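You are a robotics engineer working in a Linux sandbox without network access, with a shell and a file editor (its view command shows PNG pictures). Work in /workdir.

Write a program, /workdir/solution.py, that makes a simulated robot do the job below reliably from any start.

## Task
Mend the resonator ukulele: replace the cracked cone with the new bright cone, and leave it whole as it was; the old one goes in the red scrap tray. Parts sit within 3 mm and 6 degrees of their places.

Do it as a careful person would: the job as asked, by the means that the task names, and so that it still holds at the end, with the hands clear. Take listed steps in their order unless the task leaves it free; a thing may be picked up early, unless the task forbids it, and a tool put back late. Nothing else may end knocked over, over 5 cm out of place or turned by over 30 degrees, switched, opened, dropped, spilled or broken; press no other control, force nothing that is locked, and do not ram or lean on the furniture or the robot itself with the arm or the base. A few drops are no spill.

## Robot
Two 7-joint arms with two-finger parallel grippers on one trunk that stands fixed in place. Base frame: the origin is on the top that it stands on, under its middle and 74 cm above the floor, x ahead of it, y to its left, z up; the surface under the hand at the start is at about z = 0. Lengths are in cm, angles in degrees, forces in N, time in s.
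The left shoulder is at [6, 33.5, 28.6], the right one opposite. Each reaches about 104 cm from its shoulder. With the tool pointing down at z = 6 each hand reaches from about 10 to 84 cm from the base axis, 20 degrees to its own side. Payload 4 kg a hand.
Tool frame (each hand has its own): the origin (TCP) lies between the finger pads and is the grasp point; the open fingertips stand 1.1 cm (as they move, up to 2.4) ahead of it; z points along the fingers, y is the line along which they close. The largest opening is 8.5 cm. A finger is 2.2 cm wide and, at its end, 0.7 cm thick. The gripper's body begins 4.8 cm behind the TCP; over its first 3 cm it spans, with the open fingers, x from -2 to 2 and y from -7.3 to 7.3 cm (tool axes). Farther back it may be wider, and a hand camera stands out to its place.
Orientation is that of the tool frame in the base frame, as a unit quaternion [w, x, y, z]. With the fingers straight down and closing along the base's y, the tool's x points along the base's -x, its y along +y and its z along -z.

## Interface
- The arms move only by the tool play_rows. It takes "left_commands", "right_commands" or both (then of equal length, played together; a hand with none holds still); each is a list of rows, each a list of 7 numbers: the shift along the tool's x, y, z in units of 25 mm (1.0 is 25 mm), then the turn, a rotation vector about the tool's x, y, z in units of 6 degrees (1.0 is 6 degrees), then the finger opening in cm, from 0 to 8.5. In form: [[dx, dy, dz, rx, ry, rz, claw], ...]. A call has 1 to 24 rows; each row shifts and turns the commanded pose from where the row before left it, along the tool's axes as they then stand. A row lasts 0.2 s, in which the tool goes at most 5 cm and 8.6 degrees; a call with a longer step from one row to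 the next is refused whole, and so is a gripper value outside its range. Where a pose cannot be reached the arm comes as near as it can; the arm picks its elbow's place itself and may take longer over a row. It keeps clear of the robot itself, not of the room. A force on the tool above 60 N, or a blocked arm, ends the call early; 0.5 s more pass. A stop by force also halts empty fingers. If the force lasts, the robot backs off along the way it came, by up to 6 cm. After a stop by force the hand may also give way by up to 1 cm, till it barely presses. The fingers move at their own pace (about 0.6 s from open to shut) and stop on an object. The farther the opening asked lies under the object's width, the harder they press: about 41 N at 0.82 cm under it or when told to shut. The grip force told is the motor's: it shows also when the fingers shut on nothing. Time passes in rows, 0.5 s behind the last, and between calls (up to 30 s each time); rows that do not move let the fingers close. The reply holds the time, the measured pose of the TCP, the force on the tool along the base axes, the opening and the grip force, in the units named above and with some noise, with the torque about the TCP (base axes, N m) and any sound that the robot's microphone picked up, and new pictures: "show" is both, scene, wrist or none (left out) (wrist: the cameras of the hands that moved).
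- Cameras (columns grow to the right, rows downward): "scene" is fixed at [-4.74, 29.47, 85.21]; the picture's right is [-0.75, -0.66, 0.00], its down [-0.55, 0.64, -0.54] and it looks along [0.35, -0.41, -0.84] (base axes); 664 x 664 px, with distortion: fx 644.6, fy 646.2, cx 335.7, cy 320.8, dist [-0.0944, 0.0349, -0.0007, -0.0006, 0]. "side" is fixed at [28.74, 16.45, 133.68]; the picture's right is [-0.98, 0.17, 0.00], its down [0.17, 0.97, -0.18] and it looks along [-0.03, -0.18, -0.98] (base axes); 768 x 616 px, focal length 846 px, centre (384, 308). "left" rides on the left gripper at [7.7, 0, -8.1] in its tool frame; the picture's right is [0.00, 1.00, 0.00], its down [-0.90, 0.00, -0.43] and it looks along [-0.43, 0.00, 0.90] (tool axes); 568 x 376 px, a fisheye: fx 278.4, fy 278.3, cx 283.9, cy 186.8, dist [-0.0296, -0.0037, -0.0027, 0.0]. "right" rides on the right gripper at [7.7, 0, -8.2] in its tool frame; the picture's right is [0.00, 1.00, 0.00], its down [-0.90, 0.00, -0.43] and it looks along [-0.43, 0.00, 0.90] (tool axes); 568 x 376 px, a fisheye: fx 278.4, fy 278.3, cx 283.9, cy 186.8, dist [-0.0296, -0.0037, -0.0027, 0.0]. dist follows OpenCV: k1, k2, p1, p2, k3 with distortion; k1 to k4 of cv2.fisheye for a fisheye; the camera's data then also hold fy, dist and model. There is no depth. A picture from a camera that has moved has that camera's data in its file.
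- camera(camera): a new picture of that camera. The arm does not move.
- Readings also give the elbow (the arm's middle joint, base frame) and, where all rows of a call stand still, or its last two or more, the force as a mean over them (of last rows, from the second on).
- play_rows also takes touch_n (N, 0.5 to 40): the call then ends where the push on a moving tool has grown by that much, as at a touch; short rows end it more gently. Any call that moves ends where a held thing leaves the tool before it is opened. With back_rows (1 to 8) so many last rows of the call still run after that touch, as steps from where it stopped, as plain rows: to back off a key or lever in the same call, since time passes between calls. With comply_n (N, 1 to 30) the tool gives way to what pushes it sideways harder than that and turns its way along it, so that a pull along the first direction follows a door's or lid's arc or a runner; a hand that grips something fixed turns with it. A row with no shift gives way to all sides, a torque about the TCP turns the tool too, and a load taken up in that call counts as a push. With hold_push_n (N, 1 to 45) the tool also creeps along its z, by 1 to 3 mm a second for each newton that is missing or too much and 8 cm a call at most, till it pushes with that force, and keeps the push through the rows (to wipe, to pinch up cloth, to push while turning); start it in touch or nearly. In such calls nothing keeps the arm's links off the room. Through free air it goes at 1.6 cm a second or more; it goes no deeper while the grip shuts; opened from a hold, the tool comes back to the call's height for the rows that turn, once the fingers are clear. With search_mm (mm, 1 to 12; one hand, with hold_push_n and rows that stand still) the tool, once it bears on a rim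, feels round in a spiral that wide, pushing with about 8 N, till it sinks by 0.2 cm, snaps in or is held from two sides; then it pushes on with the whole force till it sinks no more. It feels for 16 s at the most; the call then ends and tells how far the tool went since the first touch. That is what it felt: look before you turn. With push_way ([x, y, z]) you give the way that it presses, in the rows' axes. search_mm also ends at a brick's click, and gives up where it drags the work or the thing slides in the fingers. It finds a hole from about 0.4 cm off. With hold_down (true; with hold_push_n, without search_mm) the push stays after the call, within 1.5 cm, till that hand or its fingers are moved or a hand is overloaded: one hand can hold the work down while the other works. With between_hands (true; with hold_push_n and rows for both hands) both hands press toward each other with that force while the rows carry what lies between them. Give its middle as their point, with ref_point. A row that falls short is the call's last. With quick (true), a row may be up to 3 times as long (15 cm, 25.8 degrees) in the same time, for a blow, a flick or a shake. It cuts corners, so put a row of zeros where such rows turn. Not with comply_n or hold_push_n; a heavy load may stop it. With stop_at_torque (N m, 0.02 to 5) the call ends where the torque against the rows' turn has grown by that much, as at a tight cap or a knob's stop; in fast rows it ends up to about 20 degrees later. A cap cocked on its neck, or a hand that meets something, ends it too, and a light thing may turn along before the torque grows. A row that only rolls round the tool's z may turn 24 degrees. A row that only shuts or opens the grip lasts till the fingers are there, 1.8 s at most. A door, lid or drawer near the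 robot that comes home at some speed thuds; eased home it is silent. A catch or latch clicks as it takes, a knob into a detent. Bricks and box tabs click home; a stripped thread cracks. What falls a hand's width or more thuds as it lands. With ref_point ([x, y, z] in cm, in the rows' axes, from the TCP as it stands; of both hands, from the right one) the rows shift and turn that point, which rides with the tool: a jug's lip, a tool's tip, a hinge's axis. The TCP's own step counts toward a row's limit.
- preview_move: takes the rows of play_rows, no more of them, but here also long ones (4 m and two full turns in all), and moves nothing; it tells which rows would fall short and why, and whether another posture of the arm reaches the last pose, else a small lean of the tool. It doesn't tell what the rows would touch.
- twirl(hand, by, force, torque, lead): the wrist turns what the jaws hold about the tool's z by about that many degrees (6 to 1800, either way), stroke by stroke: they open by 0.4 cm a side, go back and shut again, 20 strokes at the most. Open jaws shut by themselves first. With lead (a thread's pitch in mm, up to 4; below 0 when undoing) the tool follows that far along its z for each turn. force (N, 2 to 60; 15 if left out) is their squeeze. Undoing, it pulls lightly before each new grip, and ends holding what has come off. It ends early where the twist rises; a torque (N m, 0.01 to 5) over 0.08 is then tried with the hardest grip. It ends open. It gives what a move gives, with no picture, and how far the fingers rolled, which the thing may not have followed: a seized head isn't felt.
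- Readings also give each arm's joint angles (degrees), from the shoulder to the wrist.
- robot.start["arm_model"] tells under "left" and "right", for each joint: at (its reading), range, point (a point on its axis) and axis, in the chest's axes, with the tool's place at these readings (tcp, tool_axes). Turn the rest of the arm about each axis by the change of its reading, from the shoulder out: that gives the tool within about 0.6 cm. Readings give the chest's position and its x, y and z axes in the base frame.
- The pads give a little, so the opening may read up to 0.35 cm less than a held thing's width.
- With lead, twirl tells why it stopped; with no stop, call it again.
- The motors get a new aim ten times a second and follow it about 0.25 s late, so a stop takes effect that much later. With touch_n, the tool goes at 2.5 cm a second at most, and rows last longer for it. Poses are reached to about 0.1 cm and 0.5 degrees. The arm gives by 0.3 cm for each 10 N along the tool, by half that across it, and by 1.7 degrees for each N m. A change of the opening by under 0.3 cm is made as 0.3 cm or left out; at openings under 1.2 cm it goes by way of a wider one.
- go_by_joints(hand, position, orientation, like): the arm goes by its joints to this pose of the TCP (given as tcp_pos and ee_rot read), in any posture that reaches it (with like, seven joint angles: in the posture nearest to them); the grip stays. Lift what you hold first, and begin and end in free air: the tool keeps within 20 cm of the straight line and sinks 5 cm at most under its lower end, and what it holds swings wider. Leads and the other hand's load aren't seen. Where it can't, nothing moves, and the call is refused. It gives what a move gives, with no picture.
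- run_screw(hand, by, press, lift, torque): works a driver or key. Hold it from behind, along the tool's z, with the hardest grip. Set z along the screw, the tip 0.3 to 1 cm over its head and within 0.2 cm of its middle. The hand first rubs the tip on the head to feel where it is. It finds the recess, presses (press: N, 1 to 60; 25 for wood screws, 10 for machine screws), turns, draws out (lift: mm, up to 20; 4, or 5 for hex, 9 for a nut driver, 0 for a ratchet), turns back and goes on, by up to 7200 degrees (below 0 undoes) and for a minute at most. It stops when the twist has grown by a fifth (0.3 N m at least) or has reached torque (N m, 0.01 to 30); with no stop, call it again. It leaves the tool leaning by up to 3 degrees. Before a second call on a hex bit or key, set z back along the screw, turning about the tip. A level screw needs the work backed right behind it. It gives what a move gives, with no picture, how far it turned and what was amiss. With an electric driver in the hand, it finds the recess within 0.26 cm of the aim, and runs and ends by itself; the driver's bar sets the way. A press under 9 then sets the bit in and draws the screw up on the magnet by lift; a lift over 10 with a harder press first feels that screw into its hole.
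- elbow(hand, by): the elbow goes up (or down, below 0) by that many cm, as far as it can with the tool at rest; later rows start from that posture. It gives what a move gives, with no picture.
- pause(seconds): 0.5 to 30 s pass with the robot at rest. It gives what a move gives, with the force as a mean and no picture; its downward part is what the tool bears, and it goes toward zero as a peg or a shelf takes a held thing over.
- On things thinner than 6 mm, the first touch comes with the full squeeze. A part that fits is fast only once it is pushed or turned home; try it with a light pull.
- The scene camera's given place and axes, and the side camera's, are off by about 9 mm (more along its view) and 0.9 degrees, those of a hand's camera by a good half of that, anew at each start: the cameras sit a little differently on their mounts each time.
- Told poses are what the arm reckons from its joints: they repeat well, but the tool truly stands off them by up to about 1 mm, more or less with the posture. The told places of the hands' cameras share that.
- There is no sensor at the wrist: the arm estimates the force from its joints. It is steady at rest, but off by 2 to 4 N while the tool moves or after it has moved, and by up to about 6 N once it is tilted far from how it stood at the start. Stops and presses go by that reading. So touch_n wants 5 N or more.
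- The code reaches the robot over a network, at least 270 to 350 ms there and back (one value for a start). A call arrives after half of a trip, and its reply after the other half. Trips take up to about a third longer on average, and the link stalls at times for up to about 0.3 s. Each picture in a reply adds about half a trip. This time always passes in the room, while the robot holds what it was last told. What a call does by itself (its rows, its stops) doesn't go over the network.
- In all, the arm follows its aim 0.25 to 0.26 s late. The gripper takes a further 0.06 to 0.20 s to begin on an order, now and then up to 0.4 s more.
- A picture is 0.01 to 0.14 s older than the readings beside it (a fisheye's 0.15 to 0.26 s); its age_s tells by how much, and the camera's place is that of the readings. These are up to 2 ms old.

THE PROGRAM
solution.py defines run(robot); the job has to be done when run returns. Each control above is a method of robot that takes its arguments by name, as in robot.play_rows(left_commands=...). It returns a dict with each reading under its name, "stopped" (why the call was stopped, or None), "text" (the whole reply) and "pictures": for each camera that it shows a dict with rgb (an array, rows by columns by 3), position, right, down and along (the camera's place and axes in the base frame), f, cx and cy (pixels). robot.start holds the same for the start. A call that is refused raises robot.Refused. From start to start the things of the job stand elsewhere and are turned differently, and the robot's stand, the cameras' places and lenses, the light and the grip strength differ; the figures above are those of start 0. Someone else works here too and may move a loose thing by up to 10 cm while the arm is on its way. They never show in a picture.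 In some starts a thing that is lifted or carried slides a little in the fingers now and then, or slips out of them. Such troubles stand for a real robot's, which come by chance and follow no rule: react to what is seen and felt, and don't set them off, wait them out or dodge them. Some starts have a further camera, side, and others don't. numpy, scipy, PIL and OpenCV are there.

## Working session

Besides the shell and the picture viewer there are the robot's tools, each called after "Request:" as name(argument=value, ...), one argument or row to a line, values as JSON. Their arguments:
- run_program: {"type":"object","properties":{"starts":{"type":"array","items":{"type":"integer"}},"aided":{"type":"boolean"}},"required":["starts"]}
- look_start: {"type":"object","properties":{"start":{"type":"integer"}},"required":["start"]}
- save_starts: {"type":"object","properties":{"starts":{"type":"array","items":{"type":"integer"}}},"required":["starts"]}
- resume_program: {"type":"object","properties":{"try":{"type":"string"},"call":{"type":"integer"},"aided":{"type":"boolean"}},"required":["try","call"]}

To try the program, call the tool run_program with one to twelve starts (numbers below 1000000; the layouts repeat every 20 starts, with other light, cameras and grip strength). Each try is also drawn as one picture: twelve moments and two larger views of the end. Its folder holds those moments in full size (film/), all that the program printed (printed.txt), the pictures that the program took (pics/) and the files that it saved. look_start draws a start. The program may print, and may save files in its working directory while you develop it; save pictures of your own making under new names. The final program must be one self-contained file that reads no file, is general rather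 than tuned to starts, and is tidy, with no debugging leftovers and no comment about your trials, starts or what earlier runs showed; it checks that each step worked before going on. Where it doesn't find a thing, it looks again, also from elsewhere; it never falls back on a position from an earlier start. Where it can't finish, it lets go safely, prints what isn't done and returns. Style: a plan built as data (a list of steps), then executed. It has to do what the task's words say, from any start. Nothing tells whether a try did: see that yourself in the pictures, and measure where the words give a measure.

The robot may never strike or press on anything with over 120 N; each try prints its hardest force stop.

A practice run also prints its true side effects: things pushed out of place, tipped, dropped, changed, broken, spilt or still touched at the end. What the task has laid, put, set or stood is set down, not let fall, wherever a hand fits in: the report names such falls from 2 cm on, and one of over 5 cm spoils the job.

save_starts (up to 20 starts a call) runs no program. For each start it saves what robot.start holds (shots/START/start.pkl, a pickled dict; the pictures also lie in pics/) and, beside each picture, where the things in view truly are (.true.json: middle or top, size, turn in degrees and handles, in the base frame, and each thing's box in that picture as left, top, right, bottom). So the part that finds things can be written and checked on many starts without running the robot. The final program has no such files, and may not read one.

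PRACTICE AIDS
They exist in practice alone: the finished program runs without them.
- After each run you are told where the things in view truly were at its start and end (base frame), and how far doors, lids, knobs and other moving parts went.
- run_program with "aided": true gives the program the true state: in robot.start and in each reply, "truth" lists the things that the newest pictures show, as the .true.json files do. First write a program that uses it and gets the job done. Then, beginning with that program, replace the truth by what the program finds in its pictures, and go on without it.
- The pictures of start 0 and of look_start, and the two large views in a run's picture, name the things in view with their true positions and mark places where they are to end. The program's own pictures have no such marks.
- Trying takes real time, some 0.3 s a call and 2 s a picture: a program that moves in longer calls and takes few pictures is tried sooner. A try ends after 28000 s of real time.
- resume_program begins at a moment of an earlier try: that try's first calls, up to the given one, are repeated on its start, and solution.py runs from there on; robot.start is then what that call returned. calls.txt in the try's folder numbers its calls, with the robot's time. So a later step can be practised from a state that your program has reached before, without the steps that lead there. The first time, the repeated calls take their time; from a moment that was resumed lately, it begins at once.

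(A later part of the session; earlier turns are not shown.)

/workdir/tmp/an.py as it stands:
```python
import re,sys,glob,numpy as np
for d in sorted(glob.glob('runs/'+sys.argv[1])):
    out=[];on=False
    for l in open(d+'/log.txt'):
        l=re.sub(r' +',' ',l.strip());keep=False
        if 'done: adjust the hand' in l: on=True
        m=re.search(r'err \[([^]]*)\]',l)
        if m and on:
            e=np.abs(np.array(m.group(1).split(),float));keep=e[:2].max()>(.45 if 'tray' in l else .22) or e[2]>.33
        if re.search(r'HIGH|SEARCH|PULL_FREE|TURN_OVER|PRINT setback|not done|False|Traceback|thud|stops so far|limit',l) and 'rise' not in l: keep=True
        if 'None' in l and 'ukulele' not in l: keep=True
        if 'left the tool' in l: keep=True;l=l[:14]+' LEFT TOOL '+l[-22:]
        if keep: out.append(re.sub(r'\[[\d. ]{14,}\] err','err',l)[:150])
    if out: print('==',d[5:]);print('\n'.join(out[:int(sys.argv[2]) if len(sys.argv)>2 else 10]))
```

```bash
cd /workdir && python3 tmp/an.py '036_*' 10; grep -h 'find biscuit' runs/036_*/log.txt | sed -E 's/ +/ /g; s/true tilt.*//' | cut -c12-140 | head -40
```

```text
== 036_start141
[ 84 172.6] grip 22 [-0.03 -0.02 3.86] tilt 0.1 w 0.48 err [ 0.13 -0.11 1.16] true tilt 0 yaw 1
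[ 85 173.5] te LEFT TOOL e'] [39.8 -9.48 11.42]
[ 85 173.5] PRINT setback (lift off the biscuit): the biscuit slipped out of the fingers
[ 99 196.9] grip 25 [-0.01 0.02 3.78] tilt 0.3 w 0.41 err [0. 0.05 0.35] true tilt 0 yaw 0
[101 200.2] lower [39.79 4.11 6.5 ] 0.33 HIGH
== 036_start203
[ 83 173.4] grip 22 [-0.01 -0.05 3.76] tilt 0.2 w 0.48 err [0.03 0.03 1.29] true tilt 0 yaw 0
[ 84 174.3] te LEFT TOOL '] [39.79 -4.41 11.22]
[ 84 174.3] PRINT setback (lift off the biscuit): the biscuit slipped out of the fingers
 find biscuit [20, 21] [34.86 -9.42 6.07] tilt 0.0 yaw -0.1 [0.75 0.89 1. 1. 1. ] err [ 0.06 0.08 -0.03] 
 find biscuit [22] [34.86 -9.42 6.05] tilt 0.0 yaw -0.1 [0.85 0.98 0.93 0.95 1. ] err [ 0.06 0.08 -0.05] 
 find biscuit [20, 21, 22] [34.86 -9.42 6.05] tilt 0.0 yaw -0.1 [0.78 0.93 0.98 0.99 1. ] err [ 0.06 0.08 -0.05] 
 find biscuit [23] [34.84 4.14 6.53] tilt 0.0 yaw -0.1 [0.7 0.98 1. 0.83 1. ] err [0.04 0.04 0.03] 
 find biscuit [46, 47] [34.84 4.12 6.56] tilt 0.0 yaw 0.4 [0.7 0.89 1. 0.78 1. ] err [0.04 0.02 0.06] 
 find biscuit [48] [34.86 4.13 6.54] tilt 0.0 yaw 0.5 [0.62 0.98 0.91 0.7 1. ] err [0.06 0.03 0.04] 
 find biscuit [46, 47, 48] [34.84 4.12 6.56] tilt 0.0 yaw 0.4 [0.68 0.93 0.98 0.75 1. ] err [0.04 0.02 0.06] 
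 find biscuit [49, 50] [34.86 -9.34 6.03] tilt 0.0 yaw 0.3 [0.97 0.89 1. 0.84 1. ] err [ 0.06 0.06 -0.07] 
 find biscuit [51, 52] [34.87 -9.33 6.06] tilt 0.0 yaw 0.2 [0.98 0.93 1. 0.81 1. ] err [ 0.07 0.07 -0.04] 
 find biscuit [20, 21] [39.76 -9.43 6.12] tilt 0.0 yaw 0.0 [0.64 0.95 1. 1. 1. ] err [-0.04 0.07 0.02] 
 find biscuit [22] [39.79 -9.47 6.09] tilt 0.0 yaw -0.1 [0.82 0.98 0.93 0.95 1. ] err [-0.01 0.03 -0.01] 
 find biscuit [20, 21, 22] [39.8 -9.45 6.06] tilt 0.0 yaw -0.1 [0.7 0.96 0.98 0.99 1. ] err [-0. 0.05 -0.04] 
 find biscuit [23, 24] [39.71 -9.42 6.09] tilt 0.0 yaw 1.3 [0.7 0.9 1. 1. 1. ] err [ 0.01 -0.02 -0.01] 
 find biscuit [25] [39.73 -9.41 6.09] tilt 0.0 yaw 1.5 [0.85 0.98 0.93 0.95 0.98] err [ 0.03 -0.01 -0.01] 
 find biscuit [23, 24, 25] [39.71 -9.41 6.11] tilt 0.0 yaw 1.4 [0.75 0.93 0.98 0.99 0.99] err [ 0.01 -0.01 0.01] 
 find biscuit [26] [39.78 4.06 6.73] tilt 0.0 yaw 0.1 [0.6 0.93 1. 0.79 1. ] err [-0.12 -0.04 0.23] 
 find biscuit [49, 50] [39.85 4.07 6.51] tilt 0.0 yaw -0.1 [0.65 0.87 1. 0.75 1. ] err [-0.05 -0.03 0.01] 
 find biscuit [51] [39.83 4.08 6.55] tilt 0.0 yaw -0.1 [0.62 0.98 0.93 0.73 1. ] err [-0.07 -0.02 0.05] 
 find biscuit [49, 50, 51] [39.84 4.07 6.55] tilt 0.0 yaw -0.1 [0.66 0.92 0.98 0.74 1. ] err [-0.06 -0.03 0.05] 
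 find biscuit [52, 53] [39.85 -9.54 6.08] tilt 0.0 yaw -0.8 [0.97 0.92 1. 0.69 1. ] err [-0.05 0.06 -0.02] 
 find biscuit [54, 55] [39.89 -9.55 6. ] tilt 0.0 yaw -0.4 [0.97 0.91 1. 0.72 1. ] err [-0.01 0.05 -0.1 ] 
 find biscuit [20, 21] [39.84 -4.46 6.1 ] tilt 0.0 yaw 0.1 [0.81 0.88 1. 1. 1. ] err [ 0.04 0.04 -0. ] 
 find biscuit [22] [39.86 -4.46 6.11] tilt 0.0 yaw 0.1 [0.82 0.98 0.88 0.95 1. ] err [0.06 0.04 0.01] 
 find biscuit [20, 21, 22] [39.84 -4.46 6.12] tilt 0.0 yaw 0.1 [0.81 0.92 0.97 0.99 1. ] err [0.04 0.04 0.02] 
 find biscuit [23, 24] [39.8 -4.42 6.16] tilt 0.0 yaw 0.2 [0.77 0.86 1. 1. 1. ] err [-0. 0.08 0.06] 
 find biscuit [25] [39.82 -4.43 6.13] tilt 0.0 yaw -0.1 [0.79 0.98 0.93 0.95 1. ] err [0.02 0.07 0.03] 
 find biscuit [23, 24, 25] [39.8 -4.43 6.17] tilt 0.0 yaw 0.0 [0.78 0.9 0.98 0.99 1. ] err [0. 0.07 0.07] 
 find biscuit [26] [39.81 9.06 6.74] tilt 0.0 yaw -0.4 [0.68 0.96 1. 0.8 1. ] err [0.01 0.06 0.24] 
 find biscuit [49, 50] [39.85 9.06 6.59] tilt 0.0 yaw 0.1 [0.72 0.85 1. 0.76 1. ] err [0.05 0.06 0.09] 
 find biscuit [51] [39.87 9.06 6.56] tilt 0.0 yaw 0.3 [0.64 0.94 0.93 0.66 1. ] err [0.07 0.06 0.06] 
 find biscuit [49, 50, 51] [39.86 9.06 6.57] tilt 0.0 yaw 0.1 [0.72 0.88 0.98 0.71 1. ] err [0.06 0.06 0.07] 
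 find biscuit [52, 53] [39.95 -4.48 6. ] tilt 0.0 yaw 0.5 [0.95 0.86 1. 0.84 1. ] err [ 0.15 0.02 -0.1 ] 
 find biscuit [54, 55] [39.86 -4.51 6.18] tilt 0.0 yaw 1.0 [0.94 0.86 1. 0.82 1. ] err [ 0.06 -0.01 0.08] 
 find biscuit [20, 21] [29.75 -4.47 6.07] tilt 0.0 yaw -0.0 [0.65 0.89 1. 1. 1. ] err [-0.05 0.03 -0.03] 
 find biscuit [22] [29.75 -4.46 6.13] tilt 0.0 yaw 0.3 [0.82 0.98 0.93 0.95 1. ] err [-0.05 0.04 0.03] 
 find biscuit [20, 21, 22] [29.75 -4.46 6.09] tilt 0.0 yaw 0.1 [0.68 0.93 0.98 0.99 1. ] err [-0.05 0.04 -0.01] 
 find biscuit [23] [29.72 8.96 6.65] tilt 0.0 yaw -0.3 [0.62 0.94 1. 0.73 1. ] err [-0.08 -0.04 0.15] 
 find biscuit [46, 47] [29.78 8.98 6.48] tilt 0.0 yaw 0.1 [0.7 0.85 1. 0.82 1. ] err [-0.02 -0.02 -0.02] 
 find biscuit [48] [29.79 9. 6.52] tilt 0.0 yaw -0.3 [0.66 0.98 0.91 0.69 1. ] err [-0.01 -0. 0.02] 
 find biscuit [46, 47, 48] [29.8 8.99 6.47] tilt 0.0 yaw -0.2 [0.67 0.91 0.98 0.78 1. ] err [-0. -0.01 -0.03] 
```

```bash
cd /workdir && cat build.sh && wc -l dev/p*.py && cat dev/p1_head.py dev/p2_things.py
```

```text
#!/bin/bash
cd /workdir/dev
cat p1_head.py p2_things.py p3_view.py p2_arm.py p4_bench.py p5_job.py $@ > ../solution.py
python3 -m py_compile ../solution.py && wc -l ../solution.py
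  125 dev/p1_head.py
  220 dev/p2_arm.py
  152 dev/p2_things.py
  335 dev/p3_view.py
  121 dev/p4_bench.py
  507 dev/p5_job.py
 1460 total
"""Replace the cracked cone of a resonator ukulele with the bright one.

The cover plate and the bridge biscuit are lifted off and set aside, the cracked cone goes into
the red tray, and the bright cone, the biscuit and the plate are stacked back into the well.
Lengths are in cm and angles in degrees, in the robot's base frame unless said otherwise.
"""
from collections import Counter, namedtuple
from dataclasses import dataclass, replace
from functools import cached_property
from itertools import product

import cv2
import numpy as np
from scipy import ndimage
from scipy.spatial.transform import Rotation

UP = np.array([0.0, 0.0, 1.0])
HANDS = ("left", "right")


class Trouble(Exception):
    """A step did not work out; the message tells why."""


class Unseated(Trouble):
    """A part that an earlier step put in is not in its seat."""

    def __init__(self, part):
        super().__init__(f"the {part.name} does not sit in its place")
        self.part = part


# ------------------------------------------------------------------------------------ poses

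def turn(axis, degrees):
    return Rotation.from_euler(axis, degrees, degrees=True).as_matrix()


def unit(v):
    return v / (np.linalg.norm(v, axis=-1, keepdims=True) + 1e-12)


def flat_length(v):
    return np.hypot(v[..., 0], v[..., 1])


def ramp(value, low, high):
    return np.clip((value - low) / (high - low), 0.0, 1.0)


def wrap(degrees, period=360.0):
    return (degrees + period / 2) % period - period / 2


def tilt_onto(axis):
    """The smallest rotation that takes the vertical to this axis."""
    about = np.cross(UP, axis)
    return Rotation.from_rotvec(unit(about) * np.arctan2(np.linalg.norm(about), axis[2])).as_matrix()


class Pose:
    """A position and a rotation matrix."""

    def __init__(self, p, R=np.eye(3)):
        self.p, self.R = np.array(p, float), np.array(R, float)

    def __mul__(self, other):
        return Pose(self(other.p), self.R @ other.R)

    def __call__(self, points):
        return np.asarray(points) @ self.R.T + self.p

    def inverse(self):
        return Pose(-self.p @ self.R, self.R.T)

    def shifted(self, by):
        return Pose(self.p + by, self.R)

    def at_height(self, z):
        return Pose([*self.p[:2], z], self.R)

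    def nudged(self, x):
        """Shifted by x[:3] and turned by the rotation vector x[3:6], both along its own axes."""
        return self * Pose(x[:3], Rotation.from_rotvec(x[3:6]).as_matrix())

    def spun(self, degrees):
        return Pose(self.p, self.R @ turn("z", degrees))

    def backed(self, distance):
        return Pose(self.p - distance * self.R[:, 2], self.R)

    def toward(self, other, share):
        rest = Rotation.from_matrix(self.R.T @ other.R).as_rotvec()
        return Pose(self.p + share * (other.p - self.p), self.R @ Rotation.from_rotvec(share * rest).as_matrix())

    def gap(self, other):
        """Distance and angle to another pose."""
        angle = Rotation.from_matrix(self.R.T @ other.R).magnitude()
        return np.linalg.norm(self.p - other.p), np.degrees(angle)

    def near(self, other, distance):
        """Whether another pose lies within the distance, where ten degrees count as 1 cm."""
        return np.dot(self.gap(other), (1.0, 0.1)) < distance

    @property
    def tilt(self):
        return np.degrees(np.arccos(np.clip(self.R[2, 2], -1, 1)))

    @property
    def yaw(self):
        level = tilt_onto(self.R[:, 2]).T @ self.R
        return np.degrees(np.arctan2(level[1, 0], level[0, 0]))


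def level(x, y, z, yaw=0.0):
    return Pose([x, y, z], turn("z", yaw))


def hand_down(p, yaw=0.0):
    """The tool pointing down; at yaw 0 the jaws close along y and the camera stands toward -x."""
    return Pose(p, turn("z", yaw) @ turn("y", 180))


def hand_yaw(R):
    return np.degrees(np.arctan2(-R[..., 0, 1], R[..., 1, 1]))


# ----------------------------------------------------------------------------------- things
# Each thing has its origin under its middle, at its foot. The ukulele's lies under the well, with
# y along the neck; the strap of the cover and the saddle of the biscuit run along x.

BODY_TOP = 5.9
WELL_FLOOR = 3.4
WELL_RADIUS = 7.72
TRAY_FLOOR = 0.4
FRETBOARD = np.array([0.0, 13.5, 6.5])  # a place on it near the well, with the body under it

# Colours against the cover's metal: ln(R/G), ln(G/B), leeway of these, least and most brightness.
COLOURS = {
    "metal": (-0.02, -0.04, 0.15, 0.26, 9.0),
    "tarnish": (0.21, 0.24, 0.15, 0.10, 0.60),
    "red": (0.86, 0.05, 0.24, 0.15, 9.0),
    "wood": (0.42, 0.15, 0.23, 0.15, 9.0),
    "black": (0.02, -0.02, 0.14, 0.0, 0.34),
    "grey": (0.02, -0.02, 0.14, 0.0, 0.50),
    "yellow": (0.18, 0.34, 0.17, 0.30, 9.0),
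}


def circle(radius, z=0.0, count=24, arc=(0, 360)):
    angles = np.radians(np.linspace(*arc, count, endpoint=False) + (arc[1] - arc[0]) / count / 2)
    return np.c_[radius * np.cos(angles), radius * np.sin(angles), np.full(count, z)]


def oblong(half_x, half_y, z=0.0):
    return np.array([(half_x, half_y, z), (-half_x, half_y, z), (-half_x, -half_y, z), (half_x, -half_y, z)])


def wall(points, normals, foot, top, tone):
    """The upper and lower edges of an upright wall.

    A row holds a point, the normals of the two faces that meet there, and whether the inner side
    looks brighter (1), darker (-1) or either (0). An edge shows where just one face is in sight.
    """
    ones = np.ones((len(points), 1))
    return np.vstack([np.c_[points[:, :2], z * ones, normals, face * UP * ones, tone * ones]
                      for z, face in ((top, 1), (foot, -1))])


def drum(radius, foot, top, tone=0, count=72):
    return wall(circle(radius, 0, count), circle(1, 0, count), foot, top, tone)


def side(a, b, foot, top, tone=0, count=8):
    """A straight wall from a to b, with the thing to its left."""
    points = np.linspace(a, b, 2 * count + 1)[1::2]
    return wall(points, np.tile(unit(np.array([b[1] - a[1], a[0] - b[0], 0.0])), (count, 1)), foot, top, tone)


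def block(half_x, half_y, foot, top, tone=0, counts=(10, 10)):
    corners = oblong(half_x, half_y)
    return np.vstack([side(corners[k - 1], corners[k], foot, top, tone, counts[k % 2]) for k in range(4)])


@dataclass(frozen=True, eq=False)
class Thing:
    name: str
    radius: float
    height: float
    patches: list                       # (colour, points, weight); a weight below 0 means any other colour
    outlines: list                      # groups of edges, each of which has to be seen
    highest: float = 0                  # its foot lies no higher than this
    steepest: float = 0                 # and it tilts no more than this
    period: float = 0                   # it looks the same after this turn; 0 if it is round
    dots: np.ndarray = None
    width: float = 0                    # between the fingers
    opening: float = 0                  # of the jaws, before and after
    grip: float = 0                     # height of the TCP over its foot


def cone(name, colour, tone):
    return Thing(
        name, 7.55, 3.1,
        [(colour, np.vstack([circle(7.0, 0.3), circle(4.5, 1.3, 12)]), 1.0), (colour, circle(8.1), -1.0),
         (colour, np.vstack([circle(1.6, 3.0, 8), circle(2.3, 2.1, 8)]), 0.4)],
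        [drum(7.56, 0.0, 0.03, tone, 90), np.vstack([drum(1.9, 3.03, 3.03, 0, 20), drum(1.28, 2.95, 2.95, 0, 14)])],
        highest=8, steepest=45, width=3.81, opening=6.0, grip=4.45)


CRACKED = cone("cracked cone", "tarnish", 0)
BRIGHT = cone("bright cone", "metal", 1)
HOLES = [(4.0, 0), (4.7, -5), (4.7, 5), (5.4, -9), (5.4, 0), (5.4, 9), (6.1, -4), (6.1, 4), (6.8, 0)]
COVER = Thing(
    "cover plate", 8.6, 3.9,
    [("metal", np.vstack([circle(8.0, 0.8), circle(3.4, 1.7, 8)]), 1.0), ("metal", circle(9.2, 0.6), -0.8),
     ("metal", np.linspace((-2.4, 0, 3.9), (2.4, 0, 3.9), 7), 0.2)],
    [drum(8.6, 0.67, 0.7, 1),
     np.vstack([drum(2.86, 1.82, 1.82, -1, 32),
                side((-2.5, -0.9), (2.5, -0.9), 3.6, 3.8, 0, 14), side((2.5, 0.9), (-2.5, 0.9), 3.6, 3.8, 0, 14)])],
    highest=9, steepest=45, period=180,
    dots=np.array([turn("z", 22.5 + 45 * k + a) @ (r, 0, 2.485 - 0.223 * r) for k in range(8) for r, a in HOLES]),
    width=1.8, opening=4.0, grip=4.5)
BISCUIT = Thing(
    "biscuit", 2.2, 2.2,
    [("grey", np.vstack([circle(1.6, 1.2, 6, (30, 150)), circle(1.6, 1.2, 6, (210, 330))]), 1.0),
     ("black", circle(3.0, 0.8, 16), -0.5), ("yellow", np.linspace((-1.6, 0, 2.0), (1.6, 0, 2.0), 7), 0.8)],
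    [drum(2.19, 0.41, 1.18, -1, 48), np.vstack([block(1.9, 0.205, foot, 2.1, 1, (3, 12)) for foot in (1.35, 2.1)])],
    highest=8, steepest=50, period=180, width=0.41, opening=1.6, grip=3.8)
# The biscuit lying on its saddle, described with its peg upward.
UPTURNED = Thing(
    "upturned biscuit", 2.2, 2.2,
    [("black", np.vstack([circle(1.7, 1.8, 16), circle(0.6, 2.2, 4)]), 1.0), ("black", circle(3.0, 1.4, 16), -1.0),
     ("black", circle(0.1, 2.2, 3), 0.3)],
    [drum(2.19, 1.02, 1.79, -1, 48), drum(1.15, 2.15, 2.15, 0, 16)],
    highest=7, steepest=50, width=4.4, opening=6.4, grip=2.9)
BISCUIT_FORMS = (BISCUIT, UPTURNED)
TRAY = Thing(
    "red tray", 9.25, 2.0,
    [("red", block(8.4, 8.4, 1.2, 1.2, counts=(4, 4))[:, :3], 1.0),
     ("red", block(10.4, 10.4, 1.2, 1.2, counts=(4, 4))[:, :3], -1.0)],
    [block(9.28, 9.28, 0.25, 1.85, counts=(20, 20))], period=90)
UKULELE = Thing(
    "ukulele", 10.3, 6.7,
    [("wood", circle(9.5, 6, 20, (115, 425)), 1.0), ("wood", circle(7.0, 6), -0.7),
     ("wood", np.vstack([oblong(5.5, 1.8, 6), oblong(3.0, 3.6, 6)]) + (0, 12.8, 0), 0.5)],
    [drum(WELL_RADIUS, 5.82, 5.82, -1, 90),
     np.vstack([side((2.34, 10.5), (1.78, 38), 6.4, 6.4, 0, 20), side((-1.78, 38), (-2.34, 10.5), 6.4, 6.4, 0, 20)]
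               + [side(*[(3.64 * k + 0.46 * way, 11.4), (4.15 * k + 0.46 * way, 14.6)][::way], 5.95, 5.95, -1, 6)
                  for k in (-1, 1) for way in (-1, 1)])],
    period=360)
# With its cover on, the well's rim is hidden.
WHOLE_UKULELE = replace(UKULELE, outlines=[drum(8.6, 6.07, 6.1, 1), UKULELE.outlines[1]])

# The height of a part's foot when it sits in the ukulele, how far it sinks into that seat, and
# the part that has to be in before it.
Seat = namedtuple("Seat", "height sink base")
SEATS = {CRACKED: Seat(WELL_FLOOR, 2.6, None), BRIGHT: Seat(WELL_FLOOR, 2.6, None),
         BISCUIT: Seat(6.1, 0.4, BRIGHT), COVER: Seat(5.4, 0.6, BISCUIT)}


def off_body(local):
    """Distance outside the body's outline, for points in the ukulele's frame."""
    return np.minimum(flat_length(local) - UKULELE.radius, flat_length(local - (0, 12, 0)) - 7.0)


def from_neck(local):
    """The way from the neck's middle line to each point."""
    return (local - np.clip(local, (0, 15, 0), (0, 46, 0))) * (1, 1, 0)


def off_neck(local):
    return flat_length(from_neck(local)) - 2.8


def off_wood(local):
    """Distance outside the ukulele's top, which has the well as a hole."""
    return np.maximum(np.minimum(off_body(local), off_neck(local)), WELL_RADIUS - flat_length(local))
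```

```bash
cd /workdir && cat dev/p3_view.py
```

```text
# --------------------------------------------------------------------------------- pictures

def fingertip(opening):
    """How far the fingertips stand ahead of the TCP."""
    return 2.4 - 1.3 * (opening / 8.5) ** 2.5


def finger_hulls(opening):
    """Corner points of the convex pieces that make up the gripper, in the tool frame."""
    inner, tip = opening / 2, fingertip(opening)
    pad = [(x, y, z) for x in (-1.1, 1.1) for y, z in
           ((inner, tip), (inner + 0.7, tip), (inner + 1.5, tip - 3.8), (inner, tip - 3.8))]
    link = [(x, y, z) for x in (-1.9, 1.9) for y, z in
            ((inner + 0.3, tip - 3.4), (inner + 2.6, tip - 3.6), (6.2 + inner / 4, -6.3), (0.0, -7.0))]
    return [np.array(hull) * (1, side, 1) for hull in (pad, link) for side in (-1, 1)]


def white_of(colours, percent):
    """The hue of the palest few percent of the colours that are not overexposed."""
    colours = colours[colours.max(1) <= max(238, np.percentile(colours.max(1), 20))]
    white = np.median(colours[colours.min(1) >= np.percentile(colours.min(1), 100 - percent)], axis=0)
    return 255 * white / white.max()


class View:
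    """A picture from the fisheye camera of a hand."""

    def __init__(self, picture, arm, ukulele=None):
        self.arm, self.tool, self.opening, self.ukulele = arm, arm.tool, arm.width, ukulele
        axes = np.transpose([picture["right"], picture["down"], picture["along"]])
        self.told = Pose(picture["position"], Rotation.from_matrix(axes).as_matrix())
        self.focal = np.array([picture["f"], picture["fy"]])
        self.middle = np.array([picture["cx"], picture["cy"]])
        self.lens = np.r_[picture["dist"][::-1], 1.0]
        self.raw = cv2.GaussianBlur(picture["rgb"].astype(np.float32), (0, 0), 0.7)
        if arm.white is None:
            arm.white = white_of(self.raw.reshape(-1, 3), 12)
        self.rgb = self.raw / arm.white.astype(np.float32)
        self.clear, self.likeness = self.clear_pixels(), {}

    @property
    def camera(self):
        return self.told.nudged(self.arm.mount)

    def project(self, points, camera=None):
        q = (camera or self.camera).inverse()(points)
        side = np.hypot(q[..., 0], q[..., 1]) + 1e-9
        angle = np.minimum(np.arctan2(side, q[..., 2]), 1.5)
        return q[..., :2] * (angle * np.polyval(self.lens, angle ** 2) / side)[..., None] * self.focal + self.middle

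    def at_height(self, pixels, z):
        """The points at this height that the pixels look at."""
        flat = (pixels - self.middle) / self.focal
        angle = bent = np.linalg.norm(flat, axis=-1, keepdims=True)
        for _ in range(6):
            angle = bent / np.polyval(self.lens, angle ** 2)
        camera = self.camera
        ray = np.concatenate([unit(flat) * np.sin(angle), np.cos(angle)], -1) @ camera.R.T
        return camera.p + ray * ((z - camera.p[2]) / np.minimum(ray[..., 2], -0.05))[..., None]

    def clear_pixels(self):
        """The part of the picture that lies inside the lens's circle and beside the fingers."""
        clear = np.zeros(self.rgb.shape[:2], np.uint8)
        cv2.circle(clear, tuple(int(v) for v in self.middle), int(1.03 * self.focal[0]), 1, -1)
        for hull in finger_hulls(self.opening):
            cv2.fillConvexPoly(clear, cv2.convexHull(self.project(self.tool(hull)).astype(np.int32)), 0)
        return cv2.erode(clear, np.ones((7, 7), np.uint8), borderValue=0)

    @staticmethod
    def read(image, pixels):
        flat = pixels.reshape(-1, pixels.shape[-2], 2).astype(np.float32)
        return cv2.remap(image, flat, None, cv2.INTER_LINEAR).reshape(pixels.shape[:-1] + image.shape[2:])

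    def shows(self, points, pixels):
        """Which of the points are in the picture, behind neither the fingers nor the ukulele's top."""
        shown = self.read(self.clear, pixels) > 0
        if self.ukulele is not None:
            eye = self.camera.p
            crossing = eye + (points - eye) * ((eye[2] - BODY_TOP) / (eye[2] - points[..., 2:]))
            shown &= (off_wood(self.ukulele.inverse()(crossing)) > 0.2) | (points[..., 2] > BODY_TOP - 0.7)
        return shown

    @cached_property
    def spots(self):
        """Centres of the small dark spots on bright ground."""
        grey = self.rgb.mean(2)
        ground = cv2.morphologyEx(grey, cv2.MORPH_CLOSE, cv2.getStructuringElement(cv2.MORPH_ELLIPSE, (15, 15)))
        depth = (1 - grey / (ground + 0.03)) * (ground > 0.35)
        floor = np.maximum(0.5 * cv2.dilate(depth, np.ones((7, 7), np.uint8)), 0.17)
        count, labels, stats, _ = cv2.connectedComponentsWithStats((depth > floor).astype(np.uint8), connectivity=4)
        small = [k for k in range(1, count) if stats[k, 4] >= 3 and stats[k, 2:4].max() <= 14]
        centres = ndimage.center_of_mass(np.maximum(depth - 0.8 * floor, 0), labels, small)
        return np.array(centres + [(-99, -99)])[:, ::-1]

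    def like(self, colour):
        """How well each pixel fits a colour, from 0 to 1."""
        if colour not in self.likeness:
            red, green, leeway, least, most = COLOURS[colour]
            off = np.linalg.norm(self.hues - np.float32([red, green]), axis=2) / leeway
            light = self.rgb.max(2) + 1e-3
            lit = ramp(light, 0.8 * least, 1.2 * least + 1e-3) * ramp(light, 1.2 * most, 0.8 * most)
            self.likeness[colour] = (ramp(off, 1.25, 0.75) * lit).astype(np.float32)
        return self.likeness[colour]

    @cached_property
    def hues(self):
        return -np.diff(np.log(cv2.GaussianBlur(self.rgb, (0, 0), 0.8) + 0.01), axis=2)


# ---------------------------------------------------------------------------------- finding

# Model points, the pixels where they were seen, the directions in which those are known, and
# how many were looked for.
Match = namedtuple("Match", "view points pixels normals sought")
# How far a thing may lie from a guess: shifts in cm and turns in radians, along its own axes.
LOOSE = np.array([2.0, 2.0, 1.0, 0.15, 0.15, 0.3])
FLAT = np.array([2.0, 2.0, 0.0, 0.0, 0.0, 0.3])


def match_edges(view, edges, pose, reach):
    """Look across each visible edge of the model for the picture's edge."""
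    points, first, second = pose(edges[:, :3]), edges[:, 3:6] @ pose.R.T, edges[:, 6:9] @ pose.R.T
    sight, pixels = view.camera.p - points, view.project(points)
    seen = ((sight * first).sum(1) * (sight * second).sum(1) < 0) & view.shows(points, pixels)
    edges, points, first, second, pixels = (a[seen] for a in (edges, points, first, second, pixels))
    if not seen.any():
        return Match(view, points, pixels, pixels, 0)
    along = unit(view.project(points + 0.01 * np.cross(first, second)) - pixels)
    normals = along[:, ::-1] * (1, -1)
    normals *= np.sign(((view.project(points + 0.01 * (first + second)) - pixels) * normals).sum(1))[:, None]
    steps = np.arange(-reach - 1.0, reach + 1.01, 0.5)
    across = pixels[:, None] + normals[:, None] * steps[:, None]
    profile = np.mean([view.read(view.rgb, across + t * along[:, None]) for t in (-1.5, 0, 1.5)], axis=0)
    jump, steps = profile[:, :-4] - profile[:, 4:], steps[2:-2]
    strength = np.linalg.norm(jump, axis=2) * (jump[..., :2].sum(2) * edges[:, 9:] >= 0)
    peaks = (strength[:, 1:-1] >= strength[:, :-2]) & (strength[:, 1:-1] > strength[:, 2:])
    peaks &= view.read(view.clear, across[:, 3:-3]) > 0
    rating = peaks * np.sqrt(strength[:, 1:-1]) * np.exp(-0.7 * (steps[1:-1] / reach) ** 2)
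    rows, best = np.arange(len(edges)), rating.argmax(1) + 1
    before, peak, after = (strength[rows, best + k] for k in (-1, 0, 1))
    offset = steps[best] + 0.25 * (before - after) / np.minimum(before - 2 * peak + after, -1e-6)
    found = (rating.max(1) > 0) & (peak > 0.016 + 0.05 * profile[rows, best + 2].mean(1))
    pixels = pixels + normals * offset[:, None]
    return Match(view, edges[found, :3], pixels[found], normals[found], len(edges))


def match_dots(view, dots, pose, reach):
    """Pair the model's dots with the picture's spots; each pair counts along both axes, and doubly."""
    points = pose(dots)
    pixels = view.project(points)
    seen = view.shows(points, pixels)
    distance = np.linalg.norm(pixels[:, None] - view.spots, axis=2)
    found = seen & (distance.min(1) < reach)
    return Match(view, dots[found].repeat(2, 0), view.spots[distance.argmin(1)[found]].repeat(2, 0),
                 np.tile(2 * np.eye(2), (found.sum(), 1)), 2 * seen.sum())


def misses(match, pose, camera=None):
    return ((match.view.project(pose(match.points), camera) - match.pixels) * match.normals).sum(1)


def hits(matches, pose):
    return sum((np.abs(misses(m, pose)) < np.linalg.norm(m.normals, axis=1)).sum() for m in matches)


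def adjust(residuals, x, leeway, scatter):
    """Robust least squares; leeway tells how far each unknown is expected to lie from zero."""
    for _ in range(3):
        r = residuals(x)
        J = np.transpose([(residuals(x + 1e-4 * e) - r) / 1e-4 for e in np.eye(len(x))])
        weights = (scatter / (scatter ** 2 + r ** 2)) ** 2
        x = x - np.linalg.solve(J.T * weights @ J + np.diag(leeway ** -2.0), J.T @ (weights * r) + x / leeway ** 2)
    return x


def fit(views, thing, guess, reach=8.0):
    """Draw the thing's edges and dots onto those in the pictures."""
    leeway = (LOOSE if thing.steepest else FLAT) * (1, 1, 1, 1, 1, thing.period > 0) + 1e-5
    edges = np.vstack(thing.outlines)

    def matches(pose, reach, dots):
        return ([match_edges(view, edges, pose, reach) for view in views]
                + [match_dots(view, dots, pose, reach) for view in views if dots is not None])

    def settle(guess, reaches, dots=None):
        x = np.zeros(6)
        for reach in reaches:
            found = matches(guess.nudged(x), reach, dots)
            x = adjust(lambda x: np.concatenate([misses(m, guess.nudged(x)) for m in found]), x, leeway, 0.3 * reach)
        return guess.nudged(x)

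    pose = settle(guess, np.geomspace(reach, 2.0, 5))
    if thing.period:
        span = 48 if thing.period == 360 else 22.5
        pose = max((pose.spun(angle) for angle in sorted(np.arange(-span, span + 1, 1.5), key=abs)),
                   key=lambda pose: sum(len(m.points) for m in matches(pose, 2.0, thing.dots)))
    return settle(pose, (4.0, 3.0, 2.0), thing.dots)


def colour_shares(views, thing, places, turns):
    """For each patch of the thing and each of many poses, the share that has the right colour."""
    shares = []
    for colour, patch, weight in thing.patches:
        points, right, count = places[:, None] + patch @ turns.transpose(0, 2, 1), 0.0, 0.0
        for view in views:
            pixels = view.project(points)
            shown, like = view.shows(points, pixels), view.read(view.like(colour), pixels)
            right += np.where(shown, like if weight > 0 else 1 - like, 0.15).sum(1)
            count += np.where(shown, 1.0, 0.3).sum(1)
        shares.append(right / count)
    return np.array(shares)


def shares(views, thing, pose):
    """For each outline and patch of the thing at this pose, the share that the pictures bear out."""
    groups = [[match_edges(view, edges, pose, 3.5) for view in views] for edges in thing.outlines]
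    if thing.dots is not None:
        groups.append([match_dots(view, thing.dots, pose, 2.0) for view in views])
    return np.r_[[(hits(group, pose) + 1.5) / (sum(m.sought for m in group) + 3) for group in groups],
                 colour_shares(views, thing, pose.p[None], pose.R[None])[:, 0]]


def sunk(view, thing, places, turns):
    """For each of many poses, how deep a part would lie in the table or in the ukulele's body."""
    rim, ground = places[:, None] + circle(thing.radius - 0.7, 0.3, 12) @ turns.transpose(0, 2, 1), 0.0
    if view.ukulele is not None and thing.highest:
        local = view.ukulele.inverse()(rim)
        ground = (off_body(local) < 0) * np.where(off_wood(local) < -0.3, BODY_TOP, WELL_FLOOR)
    return (ground - rim[..., 2]).max(1)


def propose(views, thing, guess, within, steepest):
    """The poses where the colours fit best: random tries, each bettered in shrinking steps."""
    random, view, count = np.random.default_rng(0), views[-1], 4000
    colour, patch, _ = thing.patches[0]
    rows, columns = np.nonzero((view.like(colour) > 0.5) & (view.clear > 0))
    if not len(rows):
        return []
    picks, lifts, tilts = random.integers(len(rows), size=count), float(thing.highest > 0), float(steepest > 0)
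    heading, spin = random.uniform(-180, 180, (2, count)) * (1.0 if lifts else 0.25)
    angles = np.c_[heading, steepest * random.random(count), guess.yaw + spin - heading]
    turns = Rotation.from_euler("ZXZ", angles, degrees=True).as_matrix()
    offsets = np.einsum("nij,nj->ni", turns, patch[random.integers(len(patch), size=count)])
    heights = thing.highest * random.random(count) ** 2 + offsets[:, 2]
    places = view.at_height(np.c_[columns, rows][picks], heights) - offsets
    weights = np.abs([weight for _, _, weight in thing.patches])

    def score(places, turns):
        tilt = np.arccos(np.clip(turns[:, 2, 2], -1, 1))
        wrong = (tilt > np.radians(steepest + 1)) | (places[:, 2] > thing.highest + 0.1)
        wrong |= np.linalg.norm(places[:, :2] - guess.p[:2], axis=1) > within
        doubt = tilt + 2 * np.maximum(sunk(view, thing, places, turns), 0)
        return weights @ colour_shares(views, thing, places, turns) / weights.sum() - 0.05 * doubt - wrong

    def varied(order, alike, most):
        kept = []
        for k in order:
            if (np.linalg.norm(places[kept, :2] - places[k, :2], axis=1) < thing.radius).sum() < alike:
                kept.append(k)
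        return kept[:most]

    kept = varied(np.argsort(-score(places, turns))[:600], 8, 32)
    places, turns, rows = places[kept], turns[kept], np.arange(len(kept))
    for size in np.geomspace(1, 0.12, 16):
        noise = size * random.normal(size=(len(kept), 24, 7)) * (random.random((len(kept), 24, 7)) < 0.5)
        noise[:, 0] = 0
        sight = unit(places - view.camera.p)[:, None]
        shifts = thing.radius * noise[..., :3] * (0.2, 0.2, 0.1 * lifts) + 2 * lifts * noise[..., 3:4] * sight
        tried = places[:, None] + shifts
        spun = Rotation.from_rotvec((noise[..., 4:] * (0.2 * tilts, 0.2 * tilts, 0.6)).reshape(-1, 3)).as_matrix()
        spun = spun.reshape(len(kept), 24, 3, 3) @ turns[:, None]
        scores = score(tried.reshape(-1, 3), spun.reshape(-1, 3, 3)).reshape(len(kept), 24)
        places, turns = tried[rows, scores.argmax(1)], spun[rows, scores.argmax(1)]
    best = scores.max(1)
    return [Pose(places[k], turns[k]) for k in varied(np.argsort(-best), 4, 8) if best[k] > 0.6]


def find(views, thing, guess, within=0.0):
    """The thing's pose at the guess, or else anywhere within that distance of it; None if unseen."""
    view = views[-1]

    def merit(pose):
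        seen = shares(views, thing, pose)
        holes = np.linalg.norm(view.at_height(view.spots, pose.p[2] + 1.0) - pose.p, axis=1) < thing.radius - 0.5
        if sunk(view, thing, pose.p[None], pose.R[None]) > 0.7 or thing is BRIGHT and holes.sum() > 15:
            return 0.0
        edges = seen[:-len(thing.patches)]
        if pose.gap(guess)[0] < 1.0 and edges.min() > 0.55:
            return max(edges.mean(), seen.mean())       # where it is expected, glare may hide its colours
        return seen.mean() if seen.min() > 0.3 and seen[0] > 0.5 else 0.0

    def best_of(poses):
        angles = (0,) if thing.dots is None else (0, 45, 90, 135)
        return max((pose.spun(angle) for pose in poses for angle in angles), key=merit)

    best = best_of([fit(views, thing, guess)])
    for steepest in sorted({0, thing.steepest}):
        if within and merit(best) < 0.82:
            proposed = propose(views, thing, guess, within, steepest)
            best = best_of([best] + [fit(views, thing, pose, 10.0) for pose in proposed])
    if merit(best) < 0.68:
        return None
    if thing.radius * np.radians(best.tilt) < 0.2:
        middle = thing.height / 2 * UP
        best = level(*best(middle) - middle, best.yaw)
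    turned = wrap(guess.yaw - best.yaw)
    return best.spun(thing.period * np.round(turned / thing.period) if thing.period else turned)


def calibrate(views, cover):
    """Learn how a camera sits on its mount, and its white, from the holes of the seated cover plate."""
    arm, matches = views[0].arm, []
    for view in views:
        pose = find([view], COVER, cover, 8.0)
        if pose is not None:
            pose = pose.spun(45 * np.round(wrap(cover.yaw - pose.yaw) / 45))
            matches.append(match_dots(view, COVER.dots, pose, 2.0))
    if len(matches) < len(views) - 1:
        raise Trouble(f"the {arm.hand} camera does not see the cover plate well enough")

    def residuals(x):
        return np.concatenate([misses(m, cover.nudged(x[6:]), m.view.told.nudged(x[:6])) for m in matches])

    x = np.zeros(12)
    for scatter in (30.0, 5.0, 1.0):
        x = adjust(residuals, x, np.r_[np.full(3, 1.0), np.full(3, 0.02), FLAT + 1e-5], scatter)
    if np.median(np.abs(residuals(x))) > 0.8:
        raise Trouble(f"the {arm.hand} camera's views of the cover plate disagree")
    arm.mount, cover = x[:6], cover.nudged(x[6:])
    ring = cover(circle(7.7, 0.85, 40))
    pixels = [view.project(ring) for view in views]
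    arm.white = white_of(np.vstack([v.read(v.raw, p)[v.shows(ring, p)] for v, p in zip(views, pixels)]), 100)
    return cover
```

```bash
cd /workdir && cat dev/p2_arm.py
```

```text
# ------------------------------------------------------------------------------------- arms

# Corners of the open gripper and its camera, in the tool frame.
HAND_OUTLINE = np.array([[0, 0, 2.4], [0, 7.3, -5], [0, -7.3, -5], [0, 5, 1], [0, -5, 1], [10, 0, -8]], float)
WRIST = 31.0                            # how far it lies behind the TCP
# Upper arm leaning back and hand high: the whole top is then free for the other arm.
REST_JOINTS = np.array([0.0, -18.0, -15.0, 68.0, 0.0, 115.0, 150.0])


class Chain:
    """Kinematics of one arm, from the model that the robot tells."""

    def __init__(self, start, hand):
        model = start["arm_model"][hand]
        chest = Pose(start["chest position"], np.array(start["chest axes"]).T)
        self.at, self.range = np.array(model["at"]), np.array(model["range"])
        self.points, self.axes = chest(model["point"]), unit(np.array(model["axis"]) @ chest.R.T)
        self.tool = chest * Pose(model["tcp"], Rotation.from_quat(np.roll(start[hand + "_ee_rot"], -1)).as_matrix())
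        self.shoulder = self.points[1]
        self.side = np.sign(self.shoulder[1])

    def forward(self, joints):
        """For rows of joint angles: tool positions, tool rotations, joint points and joint axes."""
        joints = np.atleast_2d(joints)
        R, t = np.tile(np.eye(3), (len(joints), 1, 1)), np.zeros((len(joints), 3))
        points, axes = [], []
        for point, axis, angle in zip(self.points, self.axes, np.radians(joints - self.at).T):
            points.append(R @ point + t)
            axes.append(R @ axis)
            R = R @ Rotation.from_rotvec(np.outer(angle, axis)).as_matrix()
            t = points[-1] - R @ point
        return R @ self.tool.p + t, R @ self.tool.R, np.stack(points, 1), np.stack(axes, 1)

    def pose(self, joints):
        p, R, _, _ = self.forward(joints)
        return Pose(p[0], R[0])

    def bearing(self, p):
        return np.degrees(np.arctan2(p[..., 1] - self.shoulder[1], p[..., 0] - self.shoulder[0]))

    def spare_reach(self, p):
        """How far places of the wrist lie inside the ring that it reaches."""
        distance = flat_length(p - self.shoulder)
        return np.minimum(distance - 27.0, 71.0 - distance)

    def solve(self, tool, spare=6.0):
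        """The elbow-up posture that reaches the pose with some degrees to spare, or None."""
        joints = np.array([self.bearing(tool.p - WRIST * tool.R[:, 2]) * self.axes[0, 2], 30, 0, 90, 0, 60, 0])
        joints[6] = self.axes[0, 2] * (hand_yaw(tool.R) - hand_yaw(self.pose(joints).R))
        for _ in range(40):
            p, R, points, axes = (a[0] for a in self.forward(joints))
            miss = np.r_[tool.p - p, 20 * Rotation.from_matrix(tool.R @ R.T).as_rotvec()]
            if np.linalg.norm(miss) < 0.02:
                joints = wrap(joints)
                free = (joints > self.range[:, 0] + spare) & (joints < self.range[:, 1] - spare)
                return joints if free.all() and joints[3] > 20 else None
            J = np.vstack([np.cross(axes, p - points).T, 20 * axes.T]) * [1, 1, 0.2, 1, 1, 1, 1]
            step = np.degrees(J.T @ np.linalg.solve(J @ J.T + 4 * np.eye(6), miss)) * [1, 1, 0.2, 1, 1, 1, 1]
            joints = joints + step * min(1.0, 20 / np.abs(step).max())
        return None

    def outline(self, joints):
        """Elbow, wrist and the hand's corners for rows of joint angles."""
        p, R, points, _ = self.forward(joints)
        return np.concatenate([points[:, [3, 5]], p[:, None] + HAND_OUTLINE @ R.transpose(0, 2, 1)], 1)

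    def route(self, start, goal):
        """Postures from start to goal that stay inboard, high and off the trunk.

        Nothing is known of the walls, so the arm goes no farther out, ahead or down than its own
        shoulder line or than the two ends of the way show to be free.
        """
        ends = self.outline([start, goal])
        out = np.maximum((ends[..., 1] * self.side).max(0), abs(self.shoulder[1]) + 1.0) + 0.3
        out[2:] = max(out[2:].max(), abs(self.shoulder[1]) + 5.0)
        ahead, low = max(ends[..., 0].max() + 2.0, self.shoulder[0] + 42.0), min(ends[..., 2].min() - 0.5, 30.0)

        def cost(way):
            steps = np.vstack([np.linspace(a, b, 20) for a, b in zip(way, way[1:])])
            pts = self.outline(steps)
            near_post = np.minimum(14.0 - pts[..., 0], 24.0 - pts[..., 1] * self.side)
            excess = (pts[..., 1] * self.side - out, pts[..., 0] - ahead, low - pts[..., 2],
                      near_post - max(near_post[0].max(), near_post[-1].max(), 0.0))
            return sum(max(e.max(), 0.0) for e in excess), np.abs(np.diff(way, axis=0)).max(1).sum()

        if cost([start, goal])[0] == 0:
            return [start, goal]
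        # With the upper arm upright the first and third joints can unwind against each other.
        upright = [np.array([q[0], 0, wrap(q[0] - 20), 75, 0, 105, q[6]]) for q in (start, goal)]
        best = min(np.linspace(start, goal, 4), np.array([start, *upright, goal]), key=cost)
        excess, length = cost(best)
        random = np.random.default_rng(0)
        for attempt in range(2000):
            way = best.copy()
            way[1:3] += random.normal(0, random.choice([3, 10, 30]), (2, 7)) * (random.random((2, 7)) < 0.4)
            way[1:3] = np.clip(way[1:3], self.range[:, 0] + 5, self.range[:, 1] - 5)
            e, l = cost(way)
            if 200 * e + l < 200 * excess + length:
                best, excess, length = way, e, l
            if excess == 0 and attempt > 200:
                break
        if excess > 0.5:
            raise Trouble("no safe way for the arm")
        return list(best)


class Arm:
    """One arm: straight moves by rows, long moves by joints, the jaws and the camera."""

    def __init__(self, robot, hand, bench):
        self.robot, self.hand, self.bench, self.reply = robot, hand, bench, robot.start
        self.chain = Chain(robot.start, hand)
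        self.aim = self.tool            # the pose that the robot was last told
        self.opening = min(self.width, 8.5)
        self.mount = np.zeros(6)        # how the camera truly sits against its told place
        self.white = None
        self.holding = None
        self.hold = None                # the held part's pose in the tool frame
        self.held_width = 0.0

    @property
    def tool(self):
        rotation = Rotation.from_quat(np.roll(self.reply[self.hand + "_ee_rot"], -1))
        return Pose(self.reply[self.hand + "_tcp_pos"], rotation.as_matrix())

    @property
    def joints(self):
        return np.array(self.reply[self.hand + "_joint angles"], float)

    @property
    def width(self):
        return self.reply[self.hand + "_grip_width"]

    def call(self, control, **arguments):
        """Use one of the robot's controls; returns why it was stopped, if it was."""
        try:
            self.reply = getattr(self.robot, control)(**arguments)
        except self.robot.Refused as refusal:
            raise Trouble(f"{control} was refused: {refusal}") from refusal
        self.bench.hear(str(self.reply.get("heard")))
        stopped = self.reply["stopped"] or ""
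        if stopped:
            self.aim = self.tool
        if self.holding and ("left the tool" in stopped or self.width < self.held_width - 0.25):
            part, self.holding, self.aim = self.holding, None, self.tool
            self.bench.fell(part, self.tool * self.hold)
            raise Trouble(f"the {part.name} slipped out of the fingers")
        return stopped

    def play(self, rows, **options):
        return self.call("play_rows", **{self.hand + "_commands": np.array(rows, float).tolist()}, **options)

    def move(self, *goals, step=3.0, touch=None):
        """Go straight from goal to goal; True if a touch ended the move."""
        way = [self.aim]
        for goal in goals:
            start = way[-1]
            distance, angle = start.gap(goal)
            count = int(np.ceil(max(distance / step, angle / 7.0, 0.1)))
            way += [start.toward(goal, (k + 1) / count) for k in range(count)]
        steps = [a.inverse() * b for a, b in zip(way, way[1:])]
        rows = [[*s.p / 2.5, *Rotation.from_matrix(s.R).as_rotvec(degrees=True) / 6, self.opening] for s in steps]
        for first in range(0, len(rows), 24):
            self.aim = way[min(first + 24, len(rows))]
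            stopped = self.play(rows[first:first + 24], **({"touch_n": touch} if touch else {}))
            distance, angle = self.tool.gap(self.aim)
            if touch and "force" in stopped:
                return True
            if stopped or distance > 0.8 or angle > 3:
                self.aim = self.tool
                raise Trouble(f"the {self.hand} hand did not get there: {stopped or 'it fell short'}")
        # The told pose is known only through the readings, which scatter a little round it.
        self.aim = self.aim.toward(self.tool, 0.5)
        return False

    def swing(self, joints):
        """Go to a posture by the joints, in short hops so that the arm keeps to the planned way."""
        way = self.chain.route(self.joints, joints)
        for a, b in zip(way, way[1:]):
            hops = int(np.ceil(np.abs((b - a) * [1, 1, 1, 1, 1, 1, 0.5]).max() / 45))
            for like in np.linspace(a, b, hops + 1)[1:]:
                goal = self.chain.pose(like)
                stopped = self.call("go_by_joints", hand=self.hand, position=goal.p.tolist(), like=like.tolist(),
                                    orientation=np.roll(Rotation.from_matrix(goal.R).as_quat(), 1).tolist())
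                self.aim = self.tool
                if stopped:
                    raise Trouble(f"the {self.hand} arm was stopped: {stopped}")

    def swing_to(self, tool):
        joints = self.chain.solve(tool)
        if joints is None:
            raise Trouble(f"the {self.hand} hand cannot reach {np.round(tool.p)}")
        self.swing(joints)

    def jaws(self, opening):
        if opening != self.opening:
            self.opening = opening
            self.play([[0, 0, 0, 0, 0, 0, opening]])

    def grip(self, part, pose):
        """Shut the jaws; True if they stop at the width of the part."""
        self.jaws(0.0)
        if max(part.width / 2, part.width - 0.45) < self.width < part.width + 0.25:
            self.holding, self.hold, self.held_width = part, self.tool.inverse() * pose, self.width
        return self.holding is part

    def push(self, force, **options):
        """Push straight down with this force."""
        down = -UP @ self.tool.R
        self.play([[0, 0, 0, 0, 0, 0, self.opening]] * 8, hold_push_n=force, push_way=down.tolist(), **options)
        self.aim = self.tool

    def rise(self, by):
        """Aim this much higher, for when the arm gives way under a push or a pull."""
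        self.play([[*(by / 10 * UP @ self.tool.R), 0, 0, 0, self.opening]] * 4)
        self.aim = self.tool

    def look(self):
        return View(self.robot.camera(camera=self.hand)["pictures"][self.hand], self, self.bench.places.get(UKULELE))
```

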